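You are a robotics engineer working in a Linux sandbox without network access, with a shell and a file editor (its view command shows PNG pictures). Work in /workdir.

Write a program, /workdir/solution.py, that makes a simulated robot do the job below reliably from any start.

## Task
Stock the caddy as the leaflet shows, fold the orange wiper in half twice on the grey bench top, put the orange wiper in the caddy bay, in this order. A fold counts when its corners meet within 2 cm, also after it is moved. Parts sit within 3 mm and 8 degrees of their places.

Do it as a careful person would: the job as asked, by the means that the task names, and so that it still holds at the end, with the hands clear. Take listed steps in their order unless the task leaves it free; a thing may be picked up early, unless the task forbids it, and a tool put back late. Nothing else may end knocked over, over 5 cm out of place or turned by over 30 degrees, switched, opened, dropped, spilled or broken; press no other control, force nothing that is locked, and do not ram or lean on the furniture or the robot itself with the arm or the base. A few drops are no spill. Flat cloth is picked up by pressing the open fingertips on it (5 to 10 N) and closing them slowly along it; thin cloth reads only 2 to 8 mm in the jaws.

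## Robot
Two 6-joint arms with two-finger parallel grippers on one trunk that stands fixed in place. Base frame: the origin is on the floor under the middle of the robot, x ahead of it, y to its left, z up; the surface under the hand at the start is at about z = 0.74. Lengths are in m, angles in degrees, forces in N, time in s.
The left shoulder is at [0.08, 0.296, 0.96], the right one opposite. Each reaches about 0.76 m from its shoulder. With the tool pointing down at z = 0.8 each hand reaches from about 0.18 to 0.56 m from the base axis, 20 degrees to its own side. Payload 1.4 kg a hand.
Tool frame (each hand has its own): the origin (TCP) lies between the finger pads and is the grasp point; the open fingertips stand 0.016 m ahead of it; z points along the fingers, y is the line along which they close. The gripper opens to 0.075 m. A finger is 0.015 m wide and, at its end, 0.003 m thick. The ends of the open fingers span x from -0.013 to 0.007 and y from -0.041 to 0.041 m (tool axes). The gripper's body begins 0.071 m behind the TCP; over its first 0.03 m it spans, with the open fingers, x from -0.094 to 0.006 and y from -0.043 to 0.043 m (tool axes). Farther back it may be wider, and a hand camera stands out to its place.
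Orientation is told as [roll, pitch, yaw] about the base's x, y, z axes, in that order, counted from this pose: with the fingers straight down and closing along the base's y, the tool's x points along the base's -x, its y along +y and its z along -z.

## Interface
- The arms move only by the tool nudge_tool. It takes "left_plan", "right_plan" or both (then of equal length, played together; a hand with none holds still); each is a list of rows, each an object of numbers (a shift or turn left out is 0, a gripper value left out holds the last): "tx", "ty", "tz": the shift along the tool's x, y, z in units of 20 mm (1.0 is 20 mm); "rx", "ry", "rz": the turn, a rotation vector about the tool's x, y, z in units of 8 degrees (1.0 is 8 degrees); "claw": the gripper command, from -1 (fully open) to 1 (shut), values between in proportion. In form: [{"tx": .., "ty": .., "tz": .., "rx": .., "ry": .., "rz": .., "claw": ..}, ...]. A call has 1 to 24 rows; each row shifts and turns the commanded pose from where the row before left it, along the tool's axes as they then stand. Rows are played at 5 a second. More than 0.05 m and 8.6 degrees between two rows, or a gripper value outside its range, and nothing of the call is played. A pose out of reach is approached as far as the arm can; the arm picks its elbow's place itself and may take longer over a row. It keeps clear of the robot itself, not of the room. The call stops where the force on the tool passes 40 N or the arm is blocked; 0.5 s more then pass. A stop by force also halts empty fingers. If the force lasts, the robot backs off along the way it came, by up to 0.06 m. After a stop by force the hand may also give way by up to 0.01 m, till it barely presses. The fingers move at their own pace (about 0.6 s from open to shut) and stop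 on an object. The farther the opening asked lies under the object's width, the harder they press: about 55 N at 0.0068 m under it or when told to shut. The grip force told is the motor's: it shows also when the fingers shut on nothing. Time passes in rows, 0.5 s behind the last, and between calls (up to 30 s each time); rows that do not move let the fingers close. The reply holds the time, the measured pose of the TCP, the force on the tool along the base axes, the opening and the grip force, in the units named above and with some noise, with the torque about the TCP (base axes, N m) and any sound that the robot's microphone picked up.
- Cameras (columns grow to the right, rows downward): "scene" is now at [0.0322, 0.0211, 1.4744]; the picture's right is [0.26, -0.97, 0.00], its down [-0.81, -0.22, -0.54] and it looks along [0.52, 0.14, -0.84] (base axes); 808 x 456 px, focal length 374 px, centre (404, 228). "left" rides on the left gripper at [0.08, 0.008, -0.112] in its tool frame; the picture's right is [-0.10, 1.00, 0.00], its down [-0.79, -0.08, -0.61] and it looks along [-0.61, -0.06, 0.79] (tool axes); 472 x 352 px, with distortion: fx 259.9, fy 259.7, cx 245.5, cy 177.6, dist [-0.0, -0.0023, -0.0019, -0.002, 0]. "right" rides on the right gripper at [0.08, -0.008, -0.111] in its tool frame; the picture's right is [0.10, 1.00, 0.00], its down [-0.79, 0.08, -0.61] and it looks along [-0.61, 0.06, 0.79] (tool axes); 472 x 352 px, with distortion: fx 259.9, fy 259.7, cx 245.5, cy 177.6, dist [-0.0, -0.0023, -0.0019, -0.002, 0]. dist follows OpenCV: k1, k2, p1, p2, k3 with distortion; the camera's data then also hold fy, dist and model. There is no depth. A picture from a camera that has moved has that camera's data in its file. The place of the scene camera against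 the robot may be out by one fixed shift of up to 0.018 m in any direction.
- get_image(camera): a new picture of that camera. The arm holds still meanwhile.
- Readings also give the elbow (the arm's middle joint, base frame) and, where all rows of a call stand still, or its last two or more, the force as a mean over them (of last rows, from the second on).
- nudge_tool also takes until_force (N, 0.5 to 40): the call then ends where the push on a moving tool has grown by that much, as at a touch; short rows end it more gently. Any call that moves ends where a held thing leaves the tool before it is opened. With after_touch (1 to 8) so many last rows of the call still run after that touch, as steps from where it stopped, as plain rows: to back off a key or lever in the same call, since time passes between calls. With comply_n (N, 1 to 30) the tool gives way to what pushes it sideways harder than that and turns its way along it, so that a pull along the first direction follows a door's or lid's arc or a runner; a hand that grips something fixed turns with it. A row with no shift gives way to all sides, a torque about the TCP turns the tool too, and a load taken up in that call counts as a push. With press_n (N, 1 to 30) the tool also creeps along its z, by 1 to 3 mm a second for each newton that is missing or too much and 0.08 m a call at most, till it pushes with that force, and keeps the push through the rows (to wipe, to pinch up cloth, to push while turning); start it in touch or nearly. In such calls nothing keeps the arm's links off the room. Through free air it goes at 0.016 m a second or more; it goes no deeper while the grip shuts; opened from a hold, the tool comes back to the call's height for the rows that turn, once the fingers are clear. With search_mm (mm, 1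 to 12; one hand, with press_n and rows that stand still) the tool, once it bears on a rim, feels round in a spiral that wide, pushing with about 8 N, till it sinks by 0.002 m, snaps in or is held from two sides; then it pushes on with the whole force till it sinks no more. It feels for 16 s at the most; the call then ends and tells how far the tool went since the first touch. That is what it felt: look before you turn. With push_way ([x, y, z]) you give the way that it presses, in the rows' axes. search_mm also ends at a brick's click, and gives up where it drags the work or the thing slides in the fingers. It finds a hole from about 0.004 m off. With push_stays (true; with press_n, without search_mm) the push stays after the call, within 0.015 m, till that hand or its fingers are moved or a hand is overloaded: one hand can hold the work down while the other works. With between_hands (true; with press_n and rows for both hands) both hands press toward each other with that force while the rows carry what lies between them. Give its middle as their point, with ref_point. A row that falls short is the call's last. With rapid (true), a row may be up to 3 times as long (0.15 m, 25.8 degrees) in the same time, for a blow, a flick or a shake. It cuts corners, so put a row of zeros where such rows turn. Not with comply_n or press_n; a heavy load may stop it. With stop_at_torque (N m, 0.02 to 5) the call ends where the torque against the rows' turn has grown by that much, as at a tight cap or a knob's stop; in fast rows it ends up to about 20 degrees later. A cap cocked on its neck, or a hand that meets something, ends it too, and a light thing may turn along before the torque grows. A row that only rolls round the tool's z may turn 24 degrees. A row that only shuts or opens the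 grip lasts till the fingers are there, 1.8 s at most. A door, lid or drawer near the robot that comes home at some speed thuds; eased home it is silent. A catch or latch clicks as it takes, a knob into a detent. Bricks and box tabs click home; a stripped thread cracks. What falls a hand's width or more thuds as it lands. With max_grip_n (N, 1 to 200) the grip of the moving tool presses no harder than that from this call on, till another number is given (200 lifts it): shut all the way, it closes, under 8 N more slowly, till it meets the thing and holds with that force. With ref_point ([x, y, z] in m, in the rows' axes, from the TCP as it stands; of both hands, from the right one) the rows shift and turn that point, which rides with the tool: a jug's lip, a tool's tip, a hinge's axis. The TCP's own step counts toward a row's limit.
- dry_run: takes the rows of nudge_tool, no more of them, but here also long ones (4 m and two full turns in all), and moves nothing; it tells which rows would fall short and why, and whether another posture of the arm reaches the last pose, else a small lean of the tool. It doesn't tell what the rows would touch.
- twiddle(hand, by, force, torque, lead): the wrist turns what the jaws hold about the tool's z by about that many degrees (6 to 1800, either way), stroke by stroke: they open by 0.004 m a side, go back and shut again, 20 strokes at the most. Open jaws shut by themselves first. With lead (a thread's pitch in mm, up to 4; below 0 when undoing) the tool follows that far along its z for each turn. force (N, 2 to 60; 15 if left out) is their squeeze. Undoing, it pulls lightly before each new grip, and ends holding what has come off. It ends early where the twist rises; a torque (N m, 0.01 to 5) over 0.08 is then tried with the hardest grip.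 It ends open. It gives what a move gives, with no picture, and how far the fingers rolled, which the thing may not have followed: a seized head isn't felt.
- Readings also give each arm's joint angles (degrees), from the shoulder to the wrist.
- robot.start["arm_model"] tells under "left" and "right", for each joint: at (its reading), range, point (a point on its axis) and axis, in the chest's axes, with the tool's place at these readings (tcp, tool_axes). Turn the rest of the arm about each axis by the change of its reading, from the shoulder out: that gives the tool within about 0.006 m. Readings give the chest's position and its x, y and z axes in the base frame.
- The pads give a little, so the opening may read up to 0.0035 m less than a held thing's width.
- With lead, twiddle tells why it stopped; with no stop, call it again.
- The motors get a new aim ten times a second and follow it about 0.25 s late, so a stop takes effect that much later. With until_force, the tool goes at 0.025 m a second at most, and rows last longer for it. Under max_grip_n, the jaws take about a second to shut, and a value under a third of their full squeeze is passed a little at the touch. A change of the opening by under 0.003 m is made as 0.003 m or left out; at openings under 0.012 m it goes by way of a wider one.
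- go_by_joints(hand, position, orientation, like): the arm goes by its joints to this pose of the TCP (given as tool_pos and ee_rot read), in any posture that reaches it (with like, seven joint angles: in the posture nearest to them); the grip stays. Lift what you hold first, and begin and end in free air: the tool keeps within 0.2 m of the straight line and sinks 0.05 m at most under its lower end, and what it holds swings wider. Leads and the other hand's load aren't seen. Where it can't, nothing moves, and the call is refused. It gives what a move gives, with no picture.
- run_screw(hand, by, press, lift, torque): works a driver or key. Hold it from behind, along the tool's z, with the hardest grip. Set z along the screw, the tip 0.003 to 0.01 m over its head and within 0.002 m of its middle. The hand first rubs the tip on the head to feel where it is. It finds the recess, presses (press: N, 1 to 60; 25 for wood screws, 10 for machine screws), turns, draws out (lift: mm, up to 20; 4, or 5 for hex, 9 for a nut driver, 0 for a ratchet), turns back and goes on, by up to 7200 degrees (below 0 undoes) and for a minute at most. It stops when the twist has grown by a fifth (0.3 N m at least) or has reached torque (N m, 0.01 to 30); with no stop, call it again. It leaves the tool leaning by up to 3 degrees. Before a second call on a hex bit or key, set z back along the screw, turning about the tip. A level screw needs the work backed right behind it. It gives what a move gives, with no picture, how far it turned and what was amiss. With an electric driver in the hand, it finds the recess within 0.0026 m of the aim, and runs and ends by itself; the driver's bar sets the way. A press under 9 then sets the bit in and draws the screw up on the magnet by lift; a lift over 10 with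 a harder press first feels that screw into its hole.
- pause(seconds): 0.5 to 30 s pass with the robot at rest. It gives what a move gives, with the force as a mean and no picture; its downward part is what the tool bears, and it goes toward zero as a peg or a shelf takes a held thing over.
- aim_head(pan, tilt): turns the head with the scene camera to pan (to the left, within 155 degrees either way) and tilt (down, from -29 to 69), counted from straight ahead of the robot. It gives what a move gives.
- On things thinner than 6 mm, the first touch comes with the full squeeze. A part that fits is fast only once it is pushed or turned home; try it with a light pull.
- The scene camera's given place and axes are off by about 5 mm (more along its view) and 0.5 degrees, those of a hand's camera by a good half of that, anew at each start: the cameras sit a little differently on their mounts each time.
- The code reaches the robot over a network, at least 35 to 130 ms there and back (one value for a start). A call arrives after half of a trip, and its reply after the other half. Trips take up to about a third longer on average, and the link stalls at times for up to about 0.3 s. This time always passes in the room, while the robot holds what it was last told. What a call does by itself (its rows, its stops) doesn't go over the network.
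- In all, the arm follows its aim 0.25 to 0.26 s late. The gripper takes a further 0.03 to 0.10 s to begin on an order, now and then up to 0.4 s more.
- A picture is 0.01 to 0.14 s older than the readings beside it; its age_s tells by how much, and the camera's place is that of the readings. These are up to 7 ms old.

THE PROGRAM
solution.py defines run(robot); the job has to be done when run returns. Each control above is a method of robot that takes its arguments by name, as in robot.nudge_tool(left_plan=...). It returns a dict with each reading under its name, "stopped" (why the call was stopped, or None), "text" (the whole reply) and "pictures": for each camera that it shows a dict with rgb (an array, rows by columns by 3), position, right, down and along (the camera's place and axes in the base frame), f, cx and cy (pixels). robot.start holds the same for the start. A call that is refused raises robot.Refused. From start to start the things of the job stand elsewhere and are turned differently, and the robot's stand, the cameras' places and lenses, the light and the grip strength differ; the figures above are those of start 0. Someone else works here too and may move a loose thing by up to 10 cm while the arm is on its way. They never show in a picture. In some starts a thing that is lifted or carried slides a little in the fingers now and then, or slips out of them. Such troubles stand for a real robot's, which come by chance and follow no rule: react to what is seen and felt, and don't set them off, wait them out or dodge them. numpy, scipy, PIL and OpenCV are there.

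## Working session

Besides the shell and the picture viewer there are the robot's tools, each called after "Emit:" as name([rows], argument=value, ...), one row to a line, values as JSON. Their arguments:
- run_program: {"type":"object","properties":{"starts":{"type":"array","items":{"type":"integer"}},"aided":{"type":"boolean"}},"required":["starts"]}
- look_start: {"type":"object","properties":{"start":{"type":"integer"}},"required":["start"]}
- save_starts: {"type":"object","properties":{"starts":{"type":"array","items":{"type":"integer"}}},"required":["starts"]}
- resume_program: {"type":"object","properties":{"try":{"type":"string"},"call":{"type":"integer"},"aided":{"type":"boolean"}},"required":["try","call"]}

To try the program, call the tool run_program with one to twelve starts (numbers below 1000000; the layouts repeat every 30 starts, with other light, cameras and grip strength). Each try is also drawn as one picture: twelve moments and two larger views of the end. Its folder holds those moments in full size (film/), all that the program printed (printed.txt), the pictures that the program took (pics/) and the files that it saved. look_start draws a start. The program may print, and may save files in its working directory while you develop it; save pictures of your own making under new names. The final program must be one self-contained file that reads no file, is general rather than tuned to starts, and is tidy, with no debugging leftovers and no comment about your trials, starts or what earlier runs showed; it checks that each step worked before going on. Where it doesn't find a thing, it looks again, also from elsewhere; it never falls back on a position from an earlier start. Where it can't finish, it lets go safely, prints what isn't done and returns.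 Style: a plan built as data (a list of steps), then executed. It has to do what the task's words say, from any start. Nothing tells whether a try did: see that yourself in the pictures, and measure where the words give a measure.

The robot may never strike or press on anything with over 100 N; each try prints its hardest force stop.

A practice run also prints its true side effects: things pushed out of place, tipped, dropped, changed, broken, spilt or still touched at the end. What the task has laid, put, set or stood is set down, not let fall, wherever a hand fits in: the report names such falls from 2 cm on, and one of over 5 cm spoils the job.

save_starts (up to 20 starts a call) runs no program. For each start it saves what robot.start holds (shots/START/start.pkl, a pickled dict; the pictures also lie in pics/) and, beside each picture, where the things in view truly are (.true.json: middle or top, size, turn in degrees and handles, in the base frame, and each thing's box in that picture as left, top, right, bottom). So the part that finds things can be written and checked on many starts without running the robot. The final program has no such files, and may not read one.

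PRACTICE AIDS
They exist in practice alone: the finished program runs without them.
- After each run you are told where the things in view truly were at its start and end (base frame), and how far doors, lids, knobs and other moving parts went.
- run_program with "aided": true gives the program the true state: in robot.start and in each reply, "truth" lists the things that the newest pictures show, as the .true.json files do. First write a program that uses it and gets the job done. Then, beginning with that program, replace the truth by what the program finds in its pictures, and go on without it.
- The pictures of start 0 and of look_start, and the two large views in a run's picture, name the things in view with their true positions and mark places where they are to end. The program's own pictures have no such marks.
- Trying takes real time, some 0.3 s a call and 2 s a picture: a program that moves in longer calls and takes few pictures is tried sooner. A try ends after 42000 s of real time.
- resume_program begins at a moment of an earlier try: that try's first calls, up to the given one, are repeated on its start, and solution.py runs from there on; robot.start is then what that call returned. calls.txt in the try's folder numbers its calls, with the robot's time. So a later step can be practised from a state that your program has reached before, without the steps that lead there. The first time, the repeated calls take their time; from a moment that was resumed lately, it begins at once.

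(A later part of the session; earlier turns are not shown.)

```bash
cd /workdir/dev; ls; wc -l src/*; cat ed.py; cat build.py
```

```text
B.sh
D.sh
E.sh
FF.sh
L.sh
RR.sh
S.sh
SS.sh
V.sh
X.py
a1.py
an1.py
an2.py
build.py
c1.py
c10.py
c11.py
c12.py
c12lib.py
c13.py
c14.py
c14lib.py
c15.py
c16.py
c17.py
c18.py
c19.py
c2.py
c20.py
c21.py
c22.py
c23.py
c24.py
c25.py
c26.py
c27.py
c28.py
c29.py
c3.py
c30.py
c31.py
c32.py
c33.py
c34.py
c35.py
c36.py
c37.py
c38.py
c39.py
c4.py
c40.py
c41.py
c42.py
c43.py
c43lib.py
c44.py
c45t.py
c46t.py
c47t.py
c48t.py
c49.py
c5.py
c50t.py
c51t.py
c52.py
c53.py
c54.py
c6.py
c7.py
c8.py
c8lib.py
c9.py
cal.pkl
calcache.pkl
cat136.pkl
chk.py
crop.py
cu.py
cur.py
cyc.py
d1.py
d2.py
dbg.py
e.py
e1.py
e10.py
e11.py
e12.py
e13.py
e14.py
e15.py
e16.py
e17.py
e2.py
e3.py
e4.py
e5.py
e6.py
e7.py
e8.py
e9.py
ed.py
empty.py
explore.py
f1.py
f2.py
f3.py
f4.py
f5.py
feat0.pkl
feat1.pkl
fit1.py
fit2.py
fit3.py
fit4.py
fit5.py
full.py
g1.py
g2.py
geo0.py
hand0.py
heaps.py
held136.pkl
hyp0.pkl
hyp1.pkl
k1.py
k2.py
k3.py
k4.py
k5.py
keepD.pkl
kin.py
lib.py
loop.py
mix.py
mm.py
mock.py
mont.py
mv.py
none.py
old_62.py
old_62b.py
old_62e.py
old_64e.py
old_64f.py
old_64g.py
old_64h.py
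old_66.py
old_66_folding.py
old_66b.py
old_66c.py
old_66d.py
old_66e.py
old_66f.py
old_66g.py
old_66h.py
old_66i.py
old_66j.py
old_66k.py
old_66l.py
old_66m.py
old_66n.py
old_66o.py
old_66p.py
old_66q.py
old_66r.py
old_66s.py
old_arm.py
old_fold1.py
old_fold2.py
old_handling.py
old_wiper.py
old_wiper2.py
old_wiper3.py
p1.py
p1fit.py
parts0.py
parts1.py
plan.py
q1.py
q10.py
q11.py
q11a.txt
q2.py
q20.py
q21.py
q22.py
q23.py
q24.py
q3.py
q4.py
q5.py
q6.py
q7.py
q8.py
q9.py
r1.py
r10.py
r11.py
r12.py
r13.py
r14.py
r15.py
r2.py
r3.py
r4.py
r5.py
r6.py
r7.py
r8.py
r9.py
regrip.py
rooms.py
s1.py
s2.py
s3.py
sc.py
src
src_bak168
sv.py
t1.py
t2.py
t_b.py
t_f.py
t_far.py
t_h.py
t_l.py
t_r.py
t_reach.py
t_s.py
t_u.py
t_vp.py
tips0.py
top.py
trk.py
tu.py
vs.py
zoom.py
zz.py
   109 src/00_head.py
   307 src/10_arm.py
   105 src/20_view.py
   148 src/25_things.py
   286 src/30_deck.py
   167 src/35_parts.py
   198 src/40_room.py
   218 src/45_survey.py
   321 src/50_stocking.py
   162 src/60_wiper.py
   223 src/62_handling.py
   179 src/64_spreading.py
   420 src/66_folding.py
   113 src/90_run.py
  2956 total
def sub(f,a,b,n=1):
    f='src/'+f if '/' not in f else f
    s=open(f).read(); assert a in s,(f,a); open(f,'w').write(s.replace(a,b) if n==0 else s.replace(a,b,n))
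def between(f,a,b,new):
    f='src/'+f if '/' not in f else f
    s=open(f).read(); i=s.index(a); j=s.index(b,i) if b else len(s); open(f,'w').write(s[:i]+new+s[j:])
W,H,S,F,R,ST,SV='60_wiper.py','62_handling.py','64_spreading.py','66_folding.py','90_run.py','50_stocking.py','45_survey.py'
#!/usr/bin/env python3
"""build.py [exp.py|dev|final] [start to use when resuming] : solution.py from src/ (+ dbg + experiment); also lib.py for offline use"""
import sys,glob,os,re,pickle
import numpy as np
os.chdir(os.path.dirname(os.path.abspath(__file__)))
src=''.join(open(f).read() for f in sorted(glob.glob('src/*.py')))
cal=pickle.load(open('calcache.pkl','rb')) if os.path.exists('calcache.pkl') else {}
L=lambda a:np.round(a,6).tolist()
for f in sorted(glob.glob('../runs/*/s*_cal.pkl')):
    c=pickle.load(open(f,'rb'))
    if int(f.split('/')[2].split('_')[0])<=136:
        for a,b in c['arms'].values():
            if len(a)==12: a[8]-=0.001
    if c.get('sig') and len(c['arms']['left'][0])==12: cal[c['sig']]=dict(start=int(f.split('/')[2].split('start')[1]),caddy=L(c['caddy']),scene=L(c['scene']),arms={h:(L(a),L(b)) for h,(a,b) in c['arms'].items()})
pickle.dump(cal,open('calcache.pkl','wb'))
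use=[s for s,c in cal.items() if len(sys.argv)>2 and c['start']==int(sys.argv[2])]
d=open('dbg.py').read()+f'\n_CAL={cal!r}\n_USE={use[0] if use else None}\n'
open('lib.py','w').write(src+'\n'+d+'\n_D.on=False\n')
if len(sys.argv)>1:
    if sys.argv[1]=='final':
        out=''.join(l for l in src.splitlines(True) if not l.rstrip().endswith('#dbg')).rstrip()+'\n'
    else:
        out=src+'\n'+d+'\n'+(open(sys.argv[1]).read() if sys.argv[1]!='dev' else '')+'\n_run=run\ndef run(robot):\n    try: _run(Rec(robot))\n    except Exception:\n        import traceback; dbg(traceback.format_exc()[-900:])\n'
    compile(out,'solution.py','exec'); open('../solution.py','w').write(out)
```

```bash
cd /workdir/dev; cat src/66_folding.py; cat src/90_run.py
```

```text
# ---------------------------------------------------------------- folding the wiper

HALF_SIDE = WIPER_SIDE / 2
TAUT = 0.003
# For a number of plies: how deep their edge is gathered, how high the finger on them stands, and the weight on the fingers.
GATHERS = {1: (0.032, 0.0014, 4.5), 2: (0.036, 0.0038, 4.5), 4: (0.06, 0.0065, 5.0)}
# Stations of a held edge: how far it is inward of its place, and how high.
DRAWING = [(0.292, 0.303), (0.231, 0.256), (0.165, 0.216), (0.099, 0.161), (0.05, 0.099), (0.017, 0.047), (0, 0.008)]
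TRAILING = [(0.215, 0.165), (0.19, 0.128), (0.15, 0.112), (0.11, 0.095), (0.07, 0.068), (0.03, 0.035), (0, 0.012)]
# Stretches of the ways over the second fold and into the bay, each with the hand's roll, turn and lean at its end.
FLIPPING = [([(0.26, 0.05), (0.23, 0.088), (0.173, 0.11), (0.121, 0.1)], (35, 30, 15)),
            ([(0.073, 0.067)], (50, 25, 10)),
            ([(0.046, 0.04), (0.029, 0.026), (0.021, 0.014)], (60, 0, 0))]
INTO_BAY = [([(0.15, 0.19, 0.1)], (20, 0, 0)),
            ([(0.15, 0.145, 0.1), (0.14, 0.122, 0.09), (0.12, 0.1, 0.072), (0.098, 0.078, 0.052), (0.076, 0.056, 0.034)], (30, 5, 0)),
            ([(0.056, 0.036, 0.016), (0.04, 0.018, 0)], (30, 0, 0))]
END_GAP, CREEP, STOW_GAP = 0.03, -0.003, 0.018
CORNER_OPENING, INSETS = 0.036, {"left": 0.003, "right": 0.005}
MATCHED, APART = (0.009, 0.011, 0.014, 0.017), 0.019


@dataclass
class Hem:
    """An edge of the wiper with a corner for each hand. The cloth lies ahead of it, or behind it if it is mirrored."""

    corners: dict
    mirrored: bool = False

    @classmethod
    def near(cls, outline, heading=180):
        """The side of a four-sided outline that faces a heading."""
        return cls({hand: outline.frame[(outline.frame @ level(heading - 45 * side)).argmax()] for hand, side in SIDE.items()})

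    @classmethod
    def running(cls, corner, heading, length, mirrored=False):
        return cls({"left": corner, "right": corner + length * level(heading)}, mirrored)

    @property
    def middle(self):
        return np.mean(list(self.corners.values()), 0)

    @property
    def length(self):
        return np.linalg.norm(self.corners["right"] - self.corners["left"])

    @property
    def along(self):
        return unit(self.corners["right"] - self.corners["left"])

    @property
    def inward(self):
        return np.cross(UP, self.along) * (-1 if self.mirrored else 1)


def smooth_hem(outline, far, depth, within):
    """The near or far hem, if it has its full length and the cloth lies smooth for a depth behind it."""
    for left, right in permutations(outline.corners, 2):
        hem = Hem({"left": left.point, "right": right.point}, far)
        offsets = (outline.points[outline.sure] - hem.middle) @ np.c_[hem.along, hem.inward]
        along, inward = offsets[offsets[:, 1] < depth].T
        flaws = [abs(hem.length - WIPER_SIDE), left.blunt, right.blunt, np.abs(np.minimum(HALF_SIDE - np.abs(along), inward)).max()]
        if hem.along[1] < -0.75 and max(flaws) < 0.1: dbg('hem', far, np.round(flaws, 3), round(outline.area / WIPER_SIDE**2, 2))  #dbg
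        if hem.along[1] < -0.75 and max(flaws) < within:
            return hem


def near_hem(outline, within=0.02):
    return smooth_hem(outline, False, 0.04, within)


def gather(edge, inward, facing, plies):
    """A pinch that takes all plies at a point of an edge: one fingertip pins them, the other sweeps along the bench."""
    depth, rise, weight = GATHERS[plies]
    place = edge + (depth - 0.008) / 2 * inward + (BENCH_Z - WIPER_Z + 0.0008 + 0.33 * rise) * UP
    return Pinch(place, inward, depth + 0.008, inward * (depth + 0.008) / 2, facing, rise=rise, weight=weight)


def edge_gathers(hem, hand, inset):
    inside = SIDE[hand] * hem.along
    return [gather(hem.corners[hand] + (gap + inset) * inside, hem.inward, facing * inside, 1) for facing, gap in ((1, 0.006), (-1, 0.021))]


def middle_pleats(line, hand):
    """Pleats that raise the end of a line across the cloth."""
    inside = SIDE[hand] * line.along
    return [Pinch(line.corners[hand] + gap * inside, level(heading_of(line.inward) + turn), facing=facing * inside, cost=(turn / 10) ** 2)
            for facing, gap in ((1, 0.01), (-1, 0.024)) for turn in (0, -15, 15, -30, 30) if facing == SIDE[hand]]


def hem_holds(room, hem, pinches_at):
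    """Holds for both hands at the ends of an edge, or None."""
    if hem is None or min(corner[0] for corner in hem.corners.values()) < room.front + 0.008:
        return None
    holds, cost = best_holds(room, {hand: pinches_at(hem, hand) for hand in SIDE})
    dbg('chosen', cost, holds and [(round(h.heading), h.lean) for h in holds.values()])  #dbg
    return holds if cost < 40 else None


def ends_on(outline, line):
    """A line across the cloth, with its ends on the outline."""
    along, across = ((outline.points - line.middle) @ np.c_[line.along, line.inward]).T
    ends = {hand: along[(np.abs(across) < 0.015) & (side * along < 0)] for hand, side in SIDE.items()}
    return Hem({hand: line.middle + line.along * np.median(np.r_[each, 0]) for hand, each in ends.items()})


def middle_line(room, outline):
    """The line across the middle of the open cloth, measured from the hem that trailed, and the holds for its ends; or None."""
    hem = room.trailed is not None and smooth_hem(outline, room.trailed == 0, HALF_SIDE + 0.02, 0.023)
    if hem:
        middle = ends_on(outline, Hem({hand: corner + HALF_SIDE * hem.inward - 0.014 * level(0) for hand, corner in hem.corners.items()}))
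        holds = hem_holds(room, middle, middle_pleats)
        return holds and (middle, holds)


def lies_flat(rig, room, outline):
    """Whether the cloth lies open and square, where the hands can take it."""
    return bool(outline.area > 0.83 * WIPER_SIDE**2 and middle_line(room, outline))


def lies_halved(rig, room, outline, within=0.022):
    return bool(outline.misfit(HALF_SIDE + 0.005, WIPER_SIDE) < within and Hem.near(outline).length > 1.5 * HALF_SIDE)


def lies_stacked(rig, room, outline):
    """Whether the cloth lies folded twice, with its corners together."""
    return outline.misfit(HALF_SIDE, HALF_SIDE) < 0.04 and corners_apart(rig, room, outline) < APART


def lies_in_bay(rig, room, outline):
    offsets = carry(np.linalg.inv(room.caddy), outline.points) - BAY_MIDDLE
    return np.abs(offsets[:, :2]).max() < BAY_HALF + 0.008 and lies_stacked(rig, room, outline)


def corner_offsets(outline, hem, corner, depth, within=0.025):
    """How far inward of a hem's expected corner its edge and, for a depth, its side show; None for what is hidden."""
    offsets = (outline.points[outline.sure] - hem.corners[corner]) @ np.c_[hem.inward, SIDE[corner] * hem.along]
    found = [None, None]
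    for axis, last in enumerate((0.075, depth)):
        run = offsets[:, 1 - axis] - (found[0] or 0)
        near = (np.abs(offsets[:, axis]) < within) & (run > 0.006) & (run < last)
        if near.sum() > 10:
            found[axis] = np.median(offsets[near, axis])
    dbg('edge off', corner, found)  #dbg
    return found


def sight_edge(rig, edge, within=0.025, depth=0.045):
    """The edge with its corners where the hands' cameras show them."""
    corners = {}
    for hand, corner in edge.corners.items():
        across, along = corner_offsets(Outline(rig.look(hand), corner), edge, hand, depth, within)
        corners[hand] = corner + (across or 0) * edge.inward + (along or 0) * SIDE[hand] * edge.along
    return replace(edge, corners=corners)


def take_hem(rig, room, hem, holds, sighted=True):
    """Take an edge, sighted again from close by; tells the holds and where each lies from its corner, along the edge and inward."""
    if holds is None:
        raise Trouble("the hands cannot take the wiper where it lies")
    hover_over(rig, room, holds, 0.04)
    seen = sight_edge(rig, hem) if sighted else hem
    holds = {hand: hold.moved(pose_of(seen.corners[hand] - hem.corners[hand])) for hand, hold in holds.items()}
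    caught = pinch_up(rig, holds)
    again = {hand: hold.moved(pose_of(0.009 * SIDE[hand] * hem.along)) for hand, hold in holds.items() if hand not in caught}
    if again:
        hover_over(rig, room, again, 0.025)
        caught |= close_on(rig, again)
    holds = {hand: caught[hand] for hand in SIDE}
    offsets = {hand: (hold.pinch.at(0) - seen.corners[hand]) @ np.c_[seen.along, seen.inward] for hand, hold in holds.items()}
    return holds, {hand: offset - [SIDE[hand] * TAUT, 0] for hand, offset in offsets.items()}


def hinged(along):
    """The stiffness of hands that turn most easily about an edge."""
    return np.r_[6 - 5.5 * along[:2] ** 2, 3]


def tracks_over(place, offsets, stations):
    """Ways for both hands through stations: distances inward of their places on an edge, and heights."""
    return {hand: place.corners[hand] + offset @ [place.along, place.inward] + np.asarray(stations) @ [place.inward, UP] for hand, offset in offsets.items()}


def axes_of(holds):
    return {hand: hold.axes for hand, hold in holds.items()}


def hang_and_lay(rig, room, hem, axes, offsets, place, stations):
    """Lift a held edge to the first station over a place and go through the others; tells the hands' axes for that place."""
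    turn = turn_about_z(wrapped(heading_of(place.along) - heading_of(hem.along)))
    axes, tracks = {hand: turn[:3, :3] @ each for hand, each in axes.items()}, tracks_over(place, offsets, stations)
    carry_wiper(rig, room, {hand: track[0] for hand, track in tracks.items()}, axes, stiffness=hinged(unit(hem.along + place.along)))
    rig.look('scene'); W('hanging'); ST('hang')  #dbg
    lead_wiper(rig, room, {hand: track[1:] for hand, track in tracks.items()}, axes, stiffness=hinged(place.along))
    return axes


def open_along(rig, way, weight, opening=0.04, hands=SIDE):
    """Open the hands while they move along a way by half of their opening, and lift them."""
    [rig.look(hand) for hand in hands]; ST('down')  #dbg
    openings = line(0.003, opening, 8)
    rig.press({hand: [shifted(rig.arms[hand].pose, each / 2 * way) for each in openings] for hand in hands},
              dict.fromkeys(hands, [weight * (0.7 * way - UP)] * len(openings)), dict.fromkeys(hands, openings))
    lift_off(rig, dict.fromkeys(hands, weight), 0.045)


def draw_back(rig, room, near, holds):
    """Hang the open cloth from its near hem and lay it out toward the robot."""
    place = Hem.running(working_corner(room) + [0.006, 0.015, 0], -92, WIPER_SIDE)
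    holds, offsets = take_hem(rig, room, near, holds)
    axes = hang_and_lay(rig, room, near, axes_of(holds), offsets, place, DRAWING)
    ends = tracks_over(place, offsets, [0, BENCH_Z - WIPER_Z])
    touch_down(rig, {hand: at_tip(end, axes[hand]) for hand, end in ends.items()}, dict.fromkeys(SIDE, 3.0))
    open_along(rig, -place.inward, 3.0)
    room.trailed = 0


def turn_over(rig, room, near, holds, sighted=True):
    """Hang the open cloth from its near hem and lay it out away from the robot, so that the other hem comes near."""
    place = Hem.running(working_corner(room) + [0.31, -0.005, 0.012], -90, min(near.length + 0.025, WIPER_SIDE), mirrored=True)
    holds, offsets = take_hem(rig, room, near, holds, sighted)
    hang_and_lay(rig, room, near, axes_of(holds), offsets, place, DRAWING)
    let_go(rig, room)
    room.trailed = 180


def fold_first(rig, room, outline):
    """Lift the cloth by its middle line until the halves hang, and lay them down with their corners toward the robot."""
    if not lies_flat(rig, room, outline):
        raise Trouble("the wiper does not lie flat")
    middle, holds = middle_line(room, outline)
    dbg_flat()  #dbg
    place = Hem.running(working_corner(room) + [0.15, -0.015, 0], -90, WIPER_SIDE, mirrored=True)
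    holds, offsets = take_hem(rig, room, middle, holds, sighted=False)
    hang_and_lay(rig, room, middle, axes_of(holds), offsets, place, TRAILING)
    open_along(rig, -place.inward, 0.0)
    room.lowest, room.goes = {}, []


def corner_pleats(hem, corners):
    """Pleats along a hem that take the top ply alone, near its corners."""
    ways = {hand: SIDE[hand] * hem.along for hand in corners}
    return {hand: [Pinch(corner + 0.016 * hem.inward + (0.012 + CORNER_OPENING / 2) * ways[hand], ways[hand], CORNER_OPENING,
                         ways[hand] * CORNER_OPENING / 2, hem.inward, weight=6.0)] for hand, corner in corners.items()}


def move_corners(rig, room, holds, shifts):
    """Pinch up corners of the top ply, shift them, and smooth the pleats out again."""
    hover_over(rig, room, holds, 0.025)
    holds = {hand: hold.moved(pose_of(shifts[hand])) for hand, hold in pinch_up(rig, holds).items()}
    if holds:
        tracks = {hand: [hold.pinch.at(0) + 0.022 * UP - shifts[hand] / 2, hold.pinch.at(0) + 0.015 * UP] for hand, hold in holds.items()}
        lead_wiper(rig, room, tracks, axes_of(holds), step=0.012)
        weights, openings = dict.fromkeys(holds, 6.0), line(0.003, CORNER_OPENING + 0.004, 10)
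        misses = touch_down(rig, {hand: hold.pose(0) for hand, hold in holds.items()}, weights)
        rig.press({hand: [shifted(hold.pose(0), misses[hand] - each / 2 * hold.pinch.way) for each in openings] for hand, hold in holds.items()},
                  {hand: [-3 * hold.pinch.way - weights[hand] * UP] * len(openings) for hand, hold in holds.items()},
                  dict.fromkeys(holds, openings))
        lift_off(rig, weights, 0.035)


def in_turns(rig, room, pinches):
    """Holds for the pinches: for both hands at once if there is room, else for one while the other is out of the way."""
    holds = len(pinches) == 2 and best_holds(room, pinches)[0]
    if holds:
        yield holds
        return
    for hand, some in pinches.items():
        if gap(rig.arms[other(hand)].pose, park_pose(other(hand)))[0] > 0.05:
            park(rig, room, [other(hand)])
        yield choose_holds(room, {hand: some}, rig.arms[other(hand)].balls)


def near_corners(room, outline, hands, plies):
    """The near hem of the folded cloth, and its corners for some hands at the height of the top ply."""
    z = room.floor(outline.middle) + 0.001 * plies
    hem = Hem.near(Outline(outline.view, z=z))
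    return hem, {hand: hem.corners[hand] for hand in hands}


def sight_plies(rig, room, outline, hands, plies):
    """For the folded cloth's near corners: the top ply's corner and the outline's tip, from close by."""
    (hem, corners), found = near_corners(room, outline, hands, plies), {}
    for holds in in_turns(rig, room, corner_pleats(hem, corners)):
        hover_over(rig, room, holds, 0.045, FULL_OPENING)
        found |= {hand: ply_corners(rig.look(hand), corners[hand], np.array([hem.inward, SIDE[hand] * hem.along])) for hand in holds}
    return found


def pat_corners(rig, room, outline, hands, plies):
    """Press down the folded cloth's near corners, which curl up where they were held."""
    hem, corners = near_corners(room, outline, hands, plies)
    ways = {hand: SIDE[hand] * hem.along for hand in hands}
    pinches = {hand: [Pinch(corner + 0.018 * hem.inward + 0.025 * ways[hand] + 0.002 * UP, ways[hand], 0.025, facing=hem.inward)]
               for hand, corner in corners.items()}
    for holds in in_turns(rig, room, pinches):
        weights = dict.fromkeys(holds, 4.0)
        hover_over(rig, room, holds, 0.04)
        touch_down(rig, {hand: hold.pose() for hand, hold in holds.items()}, weights)
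        lift_off(rig, weights, 0.04)
    rig.look('left'); ST('patted')  #dbg


def match_corners(rig, room, outline):
    """Bring the top ply's near corners onto the ones that show below them, or that did so before."""
    hem = Hem.near(outline)
    for within in MATCHED:
        tops = {}
        for hand, (tops[hand], tip) in sight_plies(rig, room, outline, SIDE, 2).items():
            if hand not in room.lowest or np.linalg.norm(tip - tops[hand]) > 0.006:
                room.lowest[hand] = tip
        misses = {hand: room.lowest[hand] + INSETS[hand] * SIDE[hand] * hem.along - top for hand, top in tops.items()}
        shifts, worst = {hand: miss + 0.003 * hem.inward for hand, miss in misses.items()}, max(map(np.linalg.norm, misses.values()))
        dbg_plies(hem, WIPER_Z, tops, shifts, worst, room)  #dbg
        if worst < within:
            return pat_corners(rig, room, outline, SIDE, 2)
        if worst < 0.08 and within != MATCHED[-1]:
            for holds in in_turns(rig, room, corner_pleats(hem, tops)):
                move_corners(rig, room, holds, shifts)
    raise Trouble("the wiper's corners do not meet")


def reopen(rig, room, outline):
    """Open the cloth that lies folded in half by the corners of its top ply."""
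    hem = Hem({hand: top for hand, (top, _) in sight_plies(rig, room, outline, SIDE, 2).items()})
    turn_over(rig, room, hem, choose_holds(room, corner_pleats(hem, hem.corners)), sighted=False)


def corners_apart(rig, room, outline):
    """How far the corners of the twice folded cloth lie apart, as far as they show or did so before."""
    top, tip = sight_plies(rig, room, outline, ["left"], 4)["left"]
    dbg_apart(room, outline, top, tip)  #dbg
    return pdist(np.array([top, tip, room.lowest.get("left", tip)])[:, :2]).max()


def side_edge(outline, hand):
    """The folded cloth's edge on a hand's side, from its near corner to its far one."""
    edge = Hem.near(outline, 90 * SIDE[hand])
    return Hem({"left": edge.corners[other(hand)], "right": edge.corners[hand]}, mirrored=hand == "left")


def sight_corner(rig, hand, edge, depth=0.045):
    """The edge moved to where a hand's camera shows its near corner."""
    across, along = corner_offsets(Outline(rig.look(hand), edge.corners["left"], edge.middle[2]), edge, "left", depth)
    shift = (across or 0) * edge.inward + (along or 0) * edge.along
    return replace(edge, corners={each: point + shift for each, point in edge.corners.items()})


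def rolled(axes, roll, turn=0, lean=0):
    """Axes of a hand that has rolled about the edge that it holds, its back toward the left, and then turned and leaned."""
    rolling = Rotation.from_rotvec(roll * level(heading_of(axes[:, 1]) + 90), degrees=True)
    return (Rotation.from_euler("zy", [turn, -lean], degrees=True) * rolling).as_matrix() @ axes


def slip_off(rig, hand, opening):
    """Open a hand with its lower finger at rest, and draw it back, out from under the edge that it held."""
    rig.look(hand); ST('down')  #dbg
    _, across, ahead = rig.arms[hand].pose[:3, :3].T
    rig.shift({hand: opening / 2 * across * np.sign(across[2])}, jaws={hand: opening}, rest=2)
    rig.shift({hand: -0.06 * ahead}, step=0.012)


def stays_behind(view, edge):
    """Whether a ply still lies on the bench beside the fingers that have gathered an edge."""
    depth = (tip_of(view.tool) - edge.middle) @ edge.inward
    places = edge.corners["left"] + Chart((0.01, depth - 0.024), (0.025, depth - 0.015), 0.002).points(0)[..., :2] @ [edge.along, edge.inward]
    dbg_behind(view, places)  #dbg
    return view.sample(view.project(places), wiper_cover(view)).mean() > 0.4


def take_edge(rig, room, hand, edge, inset, plies):
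    """Gather all plies of an edge at an inset from its near corner; tells the hand's axes and the inset as it came about."""
    pinch = gather(edge.corners["left"] + inset * edge.along, edge.inward, edge.along, plies)
    holds = choose_holds(room, {hand: [pinch]}, rig.arms[other(hand)].balls)
    hover_over(rig, room, holds, 0.04)
    seen = sight_corner(rig, hand, edge)
    ST('taking')  #dbg
    hold = close_on(rig, {hand: holds[hand].moved(pose_of(seen.middle - edge.middle))})[hand]
    tip = hold.pinch.at(0)
    if stays_behind(rig.look(hand), seen):
        back = {hand: tip - 0.01 * seen.inward + np.outer([0.025, 0.012], UP)}
        lead_wiper(rig, room, back, {hand: rolled(hold.axes, 30 * SIDE[hand])}, stiffness=hinged(seen.along))
        slip_off(rig, hand, 0.035)
        raise Trouble("the fingers did not catch all plies")
    return hold.axes, (tip - seen.corners["left"]) @ seen.along


def fold_second(rig, room, outline):
    """Take the doubled cloth's right end and bring it over onto the left one."""
    goal = side_edge(outline, "left")
    park(rig, room, ["left"])
    axes, inset = take_edge(rig, room, "right", side_edge(outline, "right"), END_GAP, 2)
    for stations, angles in FLIPPING:
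        track = goal.corners["left"] + (inset + CREEP) * goal.along + np.array(stations) @ [goal.inward, UP]
        lead_wiper(rig, room, {"right": track}, {"right": rolled(axes, *angles)}, stiffness=hinged(goal.along), step=0.02, rest=2)
        if stations is not FLIPPING[-1][0]:
            goal = sight_corner(rig, "right", goal, 0.03)
    rig.settle({"right": at_tip(track[-1], rig.arms["right"].pose[:3, :3])}, within=0.003, tries=1)
    dbg('aims', goal.corners["left"], track[-1], tips(rig))  #dbg
    slip_off(rig, "right", 0.016)
    pat_corners(rig, room, look_over(rig, room), ["left"], 4)


def stow_wiper(rig, room, outline):
    """Hang the folded cloth from its open edge, close to its four corners, and lay it out in the bay from right to left."""
    edge = side_edge(Outline(outline.view, z=room.floor(outline.middle) + 0.002), "left")
    axes, inset = take_edge(rig, room, "left", edge, STOW_GAP, 4)
    ST('closed')  #dbg
    corner = at_height(carry(room.caddy, BAY_MIDDLE + [-HALF_SIDE / 2, HALF_SIDE / 2, 0]), BAY_Z)
    place = Hem.running(corner, heading_of(room.caddy[:3, 0]), HALF_SIDE, mirrored=True)
    axes = rolled(axes, 0, heading_of(place.along) - heading_of(edge.along))
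    for stations, angles in INTO_BAY:
        track = place.corners["left"] + inset * place.along + np.array(stations) @ [place.inward, UP, place.along]
        if stations is INTO_BAY[0][0]:
            carry_wiper(rig, room, {"left": track[0]}, {"left": rolled(axes, *angles)}, stiffness=hinged(place.along))
        else:
            lead_wiper(rig, room, {"left": track}, {"left": rolled(axes, *angles)}, stiffness=hinged(place.along), step=0.02)
        rig.look('left'); ST('stage')  #dbg
    slip_off(rig, "left", 0.035)
    room.lowest = {}
    pat_corners(rig, room, look_over(rig, room), ["left"], 4)


# ---------------------------------------------------------------- the job


@dataclass
class Step:
    """A step of the job: how it is done, how its result is checked, and how the robot gets clear after trouble.

    A step that has spoilt the work goes back to the one named by back_to. When its tries are used up,
    the job goes on without it, unless it is vital.
    """

    name: str
    do: Callable
    check: Callable
    recover: Callable
    tries: int
    back_to: str = None
    vital: bool = False


def wiper_step(name, do, check, tries, **options):
    def act(rig, room):
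        outline, room.wiper = room.wiper or look_over(rig, room), None
        do(rig, room, outline)

    def verify(rig, room):
        room.wiper = look_over(rig, room)
        return check(rig, room, room.wiper)

    return Step(name, act, verify, let_go, tries, **options)


def make_plan():
    spreading = "spread the wiper out"
    return [
        Step("find the parts", survey_room, lambda rig, room: not missing_kinds(room), regain_parts, tries=2),
        *(Step(f"put the {kind.name} into its socket", partial(stock, kind), partial(is_seated, kind), regain_parts, tries=5) for kind in KINDS),
        Step("free the hands", free_hands, lambda rig, room: not room.held, regain_parts, tries=3),
        wiper_step(spreading, spread_wiper, lies_flat, tries=30, vital=True),
        wiper_step("fold the wiper in half", fold_first, partial(lies_halved, within=0.045), tries=6, back_to=spreading, vital=True),
        wiper_step("bring the corners together", match_corners, lies_halved, tries=6, back_to=spreading),
        wiper_step("fold the wiper in half again", fold_second, lies_stacked, tries=5, back_to=spreading),
        wiper_step("put the wiper into the bay", stow_wiper, lies_in_bay, tries=4, back_to=spreading),
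    ]


def attempt(action, rig, room):
    """What an action gives, or the trouble that it ran into."""
    try:
        return action(rig, room)
    except (Trouble, rig.robot.Refused, ValueError) as trouble:
        dbg_trouble(trouble)  #dbg
        print(f"Trouble: {trouble}")
        return Trouble(trouble)


def holds_good(step, rig, room):
    result = attempt(step.check, rig, room)
    return bool(result) and not isinstance(result, Trouble)


def execute(plan, rig, room):
    """Go through the plan, checking each step and repeating what has failed; tells the steps that are not done."""
    names, failures, undone, index = [step.name for step in plan], Counter(), set(), 0
    while index < len(plan):
        step = plan[index]
        dbg_step(step, rig, room)  #dbg
        broken_off = isinstance(attempt(step.do, rig, room), Trouble)
        if broken_off:
            attempt(step.recover, rig, room)
        if not broken_off and holds_good(step, rig, room):
            dbg_result(step, room, True)  #dbg
            undone.discard(step.name)
            index += 1
            continue
        dbg_result(step, room, False)  #dbg
        failures[step.name] += 1
        undone.add(step.name)
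        if failures[step.name] >= step.tries:
            if step.vital:
                return [name for name in names if name in undone or name in names[index:]]
            index += 1
        elif step.back_to and not (broken_off and failures[step.name] % 2 and holds_good(plan[index - 1], rig, room)):
            index = names.index(step.back_to)
    return [name for name in names if name in undone]


def get_bearings(rig, _=None):
    """Find the caddy and the room, and fit the arms and the scene camera to them."""
    rig.swing({hand: park_pose(hand) for hand in SIDE})
    rig.take(rig.robot.aim_head(pan=0, tilt=HEAD_TILT))
    view = rig.look("scene")
    room = find_room(view, rig.arms)
    caddy = calibrate(rig, room)
    _D.caddy = caddy  #dbg
    view = rig.look("scene")
    rig.scene_error = fit_scene_camera(view, caddy, find_room(view, rig.arms).caddy)
    dbg_save("cal", sig=start_sig(rig.robot), caddy=caddy, arms={h: (a.errors, a.camera_error) for h, a in rig.arms.items()}, scene=rig.scene_error)  #dbg
    return replace(find_room(rig.look("scene"), rig.arms), caddy=caddy)


def run(robot):
    rig, plan = Rig(robot), make_plan()
    undone = [step.name for step in plan]
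    for _ in range(3):
        room = attempt(get_bearings, rig, None)
        if not isinstance(room, Trouble):
            undone = execute(plan, rig, room)
            attempt(free_hands, rig, room)
            break
    print("Not done: " + "; ".join(undone) if undone else "The job is done.")
```

```bash
cd /workdir/dev; cat e17.py; cat src/62_handling.py
```

```text
def stays_behind(view,edge): return False
def relay(rig,room,outline,bay,gapc=0.06,depth=0.06,roll=30,end=0.052,low=0.016,side=0.0,taut=(0.044,0.036),opening=0.035,first=5):
    GATHERS[4]=(depth,)+GATHERS[4][1:]
    edge = side_edge(Outline(outline.view, z=room.floor(outline.middle) + 0.002), "left")
    axes, ins = take_edge(rig, room, "left", edge, gapc, 4)
    dbg('ST z',np.round(1e3*(W('_')[_D.ids,2]-tips(rig)['left'][2])),rig.arms['left'].opening)
    corner = at_height(carry(room.caddy, BAY_MIDDLE + [-HALF_SIDE / 2, HALF_SIDE / 2, 0]), BAY_Z) if bay else at_height(working_corner(room)+[0.01,-0.02,0],BENCH_Z)
    place = Hem.running(corner, heading_of(room.caddy[:3, 0]), HALF_SIDE, mirrored=True)
    axes = rolled(axes, 0, heading_of(place.along) - heading_of(edge.along))
    way=[([(0.14, 0.15+0.4*side, side)], (0, 0, 0)),
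         ([(0.14, 0.1+0.4*side, side), (0.12, 0.085+0.35*side, 0.85*side), (0.095, 0.068+0.25*side, 0.6*side), (0.07, 0.05+0.15*side, 0.35*side), (*taut, 0.1*side)], (first, 0, 0)),
         ([((taut[0]+end)/2,(taut[1]+low)/2,0),(end,low,0)], (roll, 0, 0))]
    for stations, angles in way:
        track = place.corners["left"] + ins * place.along + np.array(stations) @ [place.inward, UP, place.along]
        if stations is way[0][0]:
            carry_wiper(rig, room, {"left": track[0]}, {"left": rolled(axes, *angles)}, stiffness=hinged(place.along))
        else:
            lead_wiper(rig, room, {"left": track}, {"left": rolled(axes, *angles)}, stiffness=hinged(place.along), step=0.02)
        if stations is way[1][0]: rig.look('left'); ST('taut')
    slip_off(rig,'left',opening)
    o=look_over(rig,room); dbg('ST frame',np.round(1e3*(o.frame-corner)[:,:2]).tolist()); return o
def run(robot):
    rig,caddy=dev_setup(robot,False); rig.look('scene'); room=dev_room(caddy,rig.arms); _D.ids=IDS; _D.tag='stow'
    o=look_over(rig,room); A=ARGS
    for k,a in enumerate(A): dbg('ST ---',a); o=relay(rig,room,o,k==len(A)-1,**a)
# ---------------------------------------------------------------- handling the wiper

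PLEAT_OPENING = 0.040
SHUT = 0.0
MOST_ROLL = 0.3
# Openings of the jaws: empty, the least with a good hold, the most with one ply, the most with any cloth.
EMPTY, THINNEST, ONE_PLY, THICKEST = 0.0002, 0.0008, 0.0031, 0.018


@dataclass
class Pinch:
    """A grip on flat cloth: the place between the open fingertips and the way from the first to the second.

    Fingertips that stand on the cloth draw its top ply into a pleat; on the bench astride a corner they
    gather all plies. The hand moves by drift while its fingers close. facing, if given,
    tells which way round the hand has to stand. The second fingertip stands higher than the first by rise.
    """

    place: np.ndarray
    way: np.ndarray
    opening: float = PLEAT_OPENING
    drift: np.ndarray = field(default_factory=lambda: np.zeros(3))
    facing: np.ndarray = None
    cost: float = 0.0
    rise: float = 0.0
    weight: float = 7.0

    def at(self, opening):
        return self.place + self.drift * max(1 - opening / self.opening, 0)

    def moved(self, motion):
        turn = motion[:3, :3]
        return replace(self, place=carry(motion, self.place), way=turn @ self.way, drift=turn @ self.drift,
                       facing=None if self.facing is None else turn @ self.facing)


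@dataclass
class Hold:
    """A pinch and the hand's heading and lean for it."""

    pinch: Pinch
    heading: float
    lean: float
    cost: float = 0.0

    @property
    def axes(self):
        return tool_axes(self.heading, self.lean)

    def pose(self, opening=FULL_OPENING):
        span = np.clip(opening + 0.003, 0.016, self.pinch.opening)
        roll = np.cross(self.pinch.way, UP) * min(self.pinch.rise / span, MOST_ROLL)
        return at_tip(self.pinch.at(opening), Rotation.from_rotvec(roll).as_matrix() @ self.axes)

    def moved(self, motion):
        return replace(self, pinch=self.pinch.moved(motion), heading=self.heading + heading_of(motion[:3, 0]))


def tips(rig, hands=SIDE):
    return {hand: tip_of(rig.arms[hand].pose) for hand in hands}


def holds_for(room, hand, pinch):
    """The ways in which a hand can take a pinch, each with the arm's balls there."""
    holds = [Hold(replace(pinch, facing=level(heading)), heading, lean, pinch.cost + (lean / 25) ** 2)
             for heading in wrapped(heading_of(pinch.way) + np.array([-90, 90])) for lean in range(-20, 56, 5)
             if pinch.facing is None or pinch.facing @ level(heading) > -1e-6]
    poses = np.array([[hold.pose(), hold.pose(0), shifted(hold.pose(), 0.04 * UP)] for hold in holds])
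    points, axes = poses[..., :3, 3], poses[..., :3, :3]
    fits = room.arms[hand].reaches(points, axes, 0.012, 5).all(1)
    twists = wrapped(heading_of(axes[..., 1]) - 90 - heading_of(points - arm_root(hand)))
    balls = [arm_balls(hand, points[:, k], axes[:, k], pinch.opening * (k != 1)) for k in range(poses.shape[1])]
    costs = crowding(np.min([room.clearance(each) for each in balls], 0), 0.015) + ((twists / 70) ** 4).max(1)
    return [(replace(holds[k], cost=holds[k].cost + costs[k]), [(middles[k], radii) for middles, radii in balls])
            for k in np.flatnonzero(fits & (costs < 100))]


def best_holds(room, pinches, idle=None):
    """The cheapest holds, out of several pinches for each hand, that keep the arms apart; and their cost.

    idle holds the balls of an arm that stays where it is.
    """
    options = [[option for pinch in some for option in holds_for(room, hand, pinch)] for hand, some in pinches.items()]
    choices = [(sum(hold.cost for hold, _ in each), *zip(*each)) for each in product(*options)]
    best, least = None, 200
    for cost, holds, balls in sorted(choices, key=lambda choice: choice[0]):
        if cost < least:
            cost += crowding(min(map(balls_apart, balls[0], repeat(idle) if idle else balls[1])) - 0.012, 0.025)
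        if cost < least:
            best, least = dict(zip(pinches, holds)), cost
    return best, least


def choose_holds(room, pinches, idle=None):
    holds, cost = best_holds(room, pinches, idle)
    if holds is None:
        raise Trouble("the hands cannot take the wiper where it lies")
    dbg('chosen', round(cost, 1), [(round(h.heading), h.lean, h.pinch.place[:2]) for h in holds.values()])  #dbg
    return holds


def hover_over(rig, room, holds, height, opening=None):
    travel(rig, room, {hand: shifted(hold.pose(), height * UP) for hand, hold in holds.items()},
           jaws={hand: opening or hold.pinch.opening for hand, hold in holds.items()})


def touch_down(rig, poses, weights):
    """Bring fingertips straight down until they press with their weights; returns how far off they are."""
    rig.settle({hand: shifted(pose, 0.009 * UP) for hand, pose in poses.items()}, within=0.002, step=0.02)
    rig.press({hand: [shifted(pose, z * UP) for z in (0.006, 0.003, 0.001, 0, 0)] for hand, pose in poses.items()},
              {hand: [-share * weights[hand] * UP for share in (0, 0, 0, 0.5, 1)] for hand in poses})
    misses = {hand: tips(rig)[hand] - tip_of(pose) for hand, pose in poses.items()}
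    dbg('touch', {hand: (np.round(1e3 * misses[hand], 1), rig.arms[hand].force) for hand in poses})  #dbg
    return {hand: np.clip(miss, (-0.01, -0.01, -0.004), (0.01, 0.01, 0.03)) for hand, miss in misses.items()}


def lift_off(rig, weights, height=0.025, opening=None):
    """Take the weights off the fingertips before they rise, so that they do not skid."""
    rises, shares = (0, 0, 0.003, 0.01, height), (0.6, 0.2, 0, 0, 0)
    rig.press({hand: [shifted(rig.arms[hand].pose, rise * UP) for rise in rises] for hand in weights},
              {hand: [-share * weight * UP for share in shares] for hand, weight in weights.items()},
              None if opening is None else dict.fromkeys(weights, [opening] * len(rises)))


def pinch_up(rig, holds):
    """Press the fingertips on the cloth, close them along it and lift; returns the holds that caught it, as they came about."""
    weights = {hand: hold.pinch.weight for hand, hold in holds.items()}
    misses = touch_down(rig, {hand: hold.pose() for hand, hold in holds.items()}, weights)
    for until, push in ((0.014, 3.3), (SHUT, 1.6)):
        for _ in range(3):
            count = int(max(max(rig.arms[hand].opening for hand in holds) - until, 0) / 0.0036) + 1
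            openings = {hand: line(rig.arms[hand].opening, until, count) for hand in holds}
            ways = {hand: [shifted(hold.pose(each), misses[hand]) if hold.pinch.drift.any() else hold.pose() for each in openings[hand]]
                    for hand, hold in holds.items()}
            forces = {hand: [push * unit(hold.pinch.drift) - weights[hand] * UP] * count for hand, hold in holds.items()}
            if not rig.press(ways, forces, openings):
                break
    lift_off(rig, weights, opening=SHUT)
    [rig.look(hand) for hand in holds]; W('closed')  #dbg
    dbg('closed', [rig.arms[hand].opening for hand in holds])  #dbg
    return {hand: hold.moved(pose_of(at_height(misses[hand], 0))) for hand, hold in holds.items()
            if THINNEST <= rig.arms[hand].opening < THICKEST}


def close_on(rig, holds):
    caught = pinch_up(rig, holds)
    if len(caught) < len(holds):
        raise Trouble("the fingers did not catch the wiper")
    return caught


def lead_wiper(rig, room, tracks, ends, shares=None, step=0.025, **options):
    """Lead fingertips along equally long lists of points while the hands turn toward end axes."""
    wishes = {}
    for hand, track in tracks.items():
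        start = rig.arms[hand].pose
        end = at_tip(track[-1], ends[hand])
        shares = line(0, 1, len(track)) if shares is None else shares
        wishes[hand] = [at_tip(point, turning(hand, start, end, share)) for point, share in zip(track, shares)]
    follow(rig, room, wishes, step=step, **options)
    if any(rig.arms[hand].opening < EMPTY for hand in tracks):
        raise Trouble("the wiper slipped out of the fingers")


def line(start, end, count):
    return np.linspace(start, end, count + 1)[1:]


def carry_wiper(rig, room, tops, axes, **options):
    """Lift the held cloth and bring the fingertips to their tops, turning it on the way."""
    starts = tips(rig, tops)
    first, last = (np.mean(list(each.values()), 0) for each in (starts, tops))
    shares = line(0, 1, 10)
    late, early = np.clip(1.6 * shares - 0.6, 0, 1), np.minimum(2 * shares, 1)
    across, up = (late, early) if last[2] > first[2] + 0.05 else (shares, shares**3)
    middles = first + (last - first) * np.c_[across, across, up]
    tracks = {}
    for hand in tops:
        out, goal = starts[hand] - first, tops[hand] - last
        turns = heading_of(out) + wrapped(heading_of(goal) - heading_of(out)) * across
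        spans = line(np.linalg.norm(out[:2]), np.linalg.norm(goal[:2]), len(shares))
        tracks[hand] = middles + level(turns) * spans[:, None] + shares[:, None] * goal[2] * UP
    lead_wiper(rig, room, tracks, axes, across, step=0.03, rest=3, **options)


def span_of(rig):
    return np.linalg.norm(np.subtract(*tips(rig).values()))


def park(rig, room, hands=SIDE):
    travel(rig, room, {hand: park_pose(hand) for hand in hands})


def look_over(rig, room):
    """The wiper's outline with the hands out of the way; where it does not show, the head looks round."""
    park(rig, room)
    outline = None
    for pan in (0, -25, 25):
        if pan:
            rig.take(rig.robot.aim_head(pan=pan, tilt=HEAD_TILT))
        with suppress(Trouble):
            outline = Outline(rig.look("scene"))
            break
    if pan:
        rig.take(rig.robot.aim_head(pan=0, tilt=HEAD_TILT))
    if outline is None:
        raise Trouble("the wiper is not found")
    dbg_survey(outline)  #dbg
    if not pan and (room.floor(outline.points) == BENCH_Z).all():
        follow_caddy(rig, room, outline.view)
    return outline


def let_go(rig, room, hands=SIDE):
    """Bring held cloth down well within the bench's edge, open the hands and take them out of the way."""
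    holding = {hand: tip for hand, tip in tips(rig, hands).items() if rig.arms[hand].opening < THICKEST and tip[2] > WIPER_Z + 0.035}
    with suppress(Trouble):
        if holding:
            inward = max(room.front + 0.15 - min(tip[0] for tip in holding.values()), 0) * level(0)
            tracks = {hand: [tip + inward / 2, *line(tip + inward, at_height(tip + inward, WIPER_Z + 0.02), 4)] for hand, tip in holding.items()}
            lead_wiper(rig, room, tracks, {hand: rig.arms[hand].pose[:3, :3] for hand in holding})
    rig.shift(dict.fromkeys(hands, 0.003 * UP), jaws=dict.fromkeys(hands, PLEAT_OPENING), rest=2)
    park(rig, room, hands)
```

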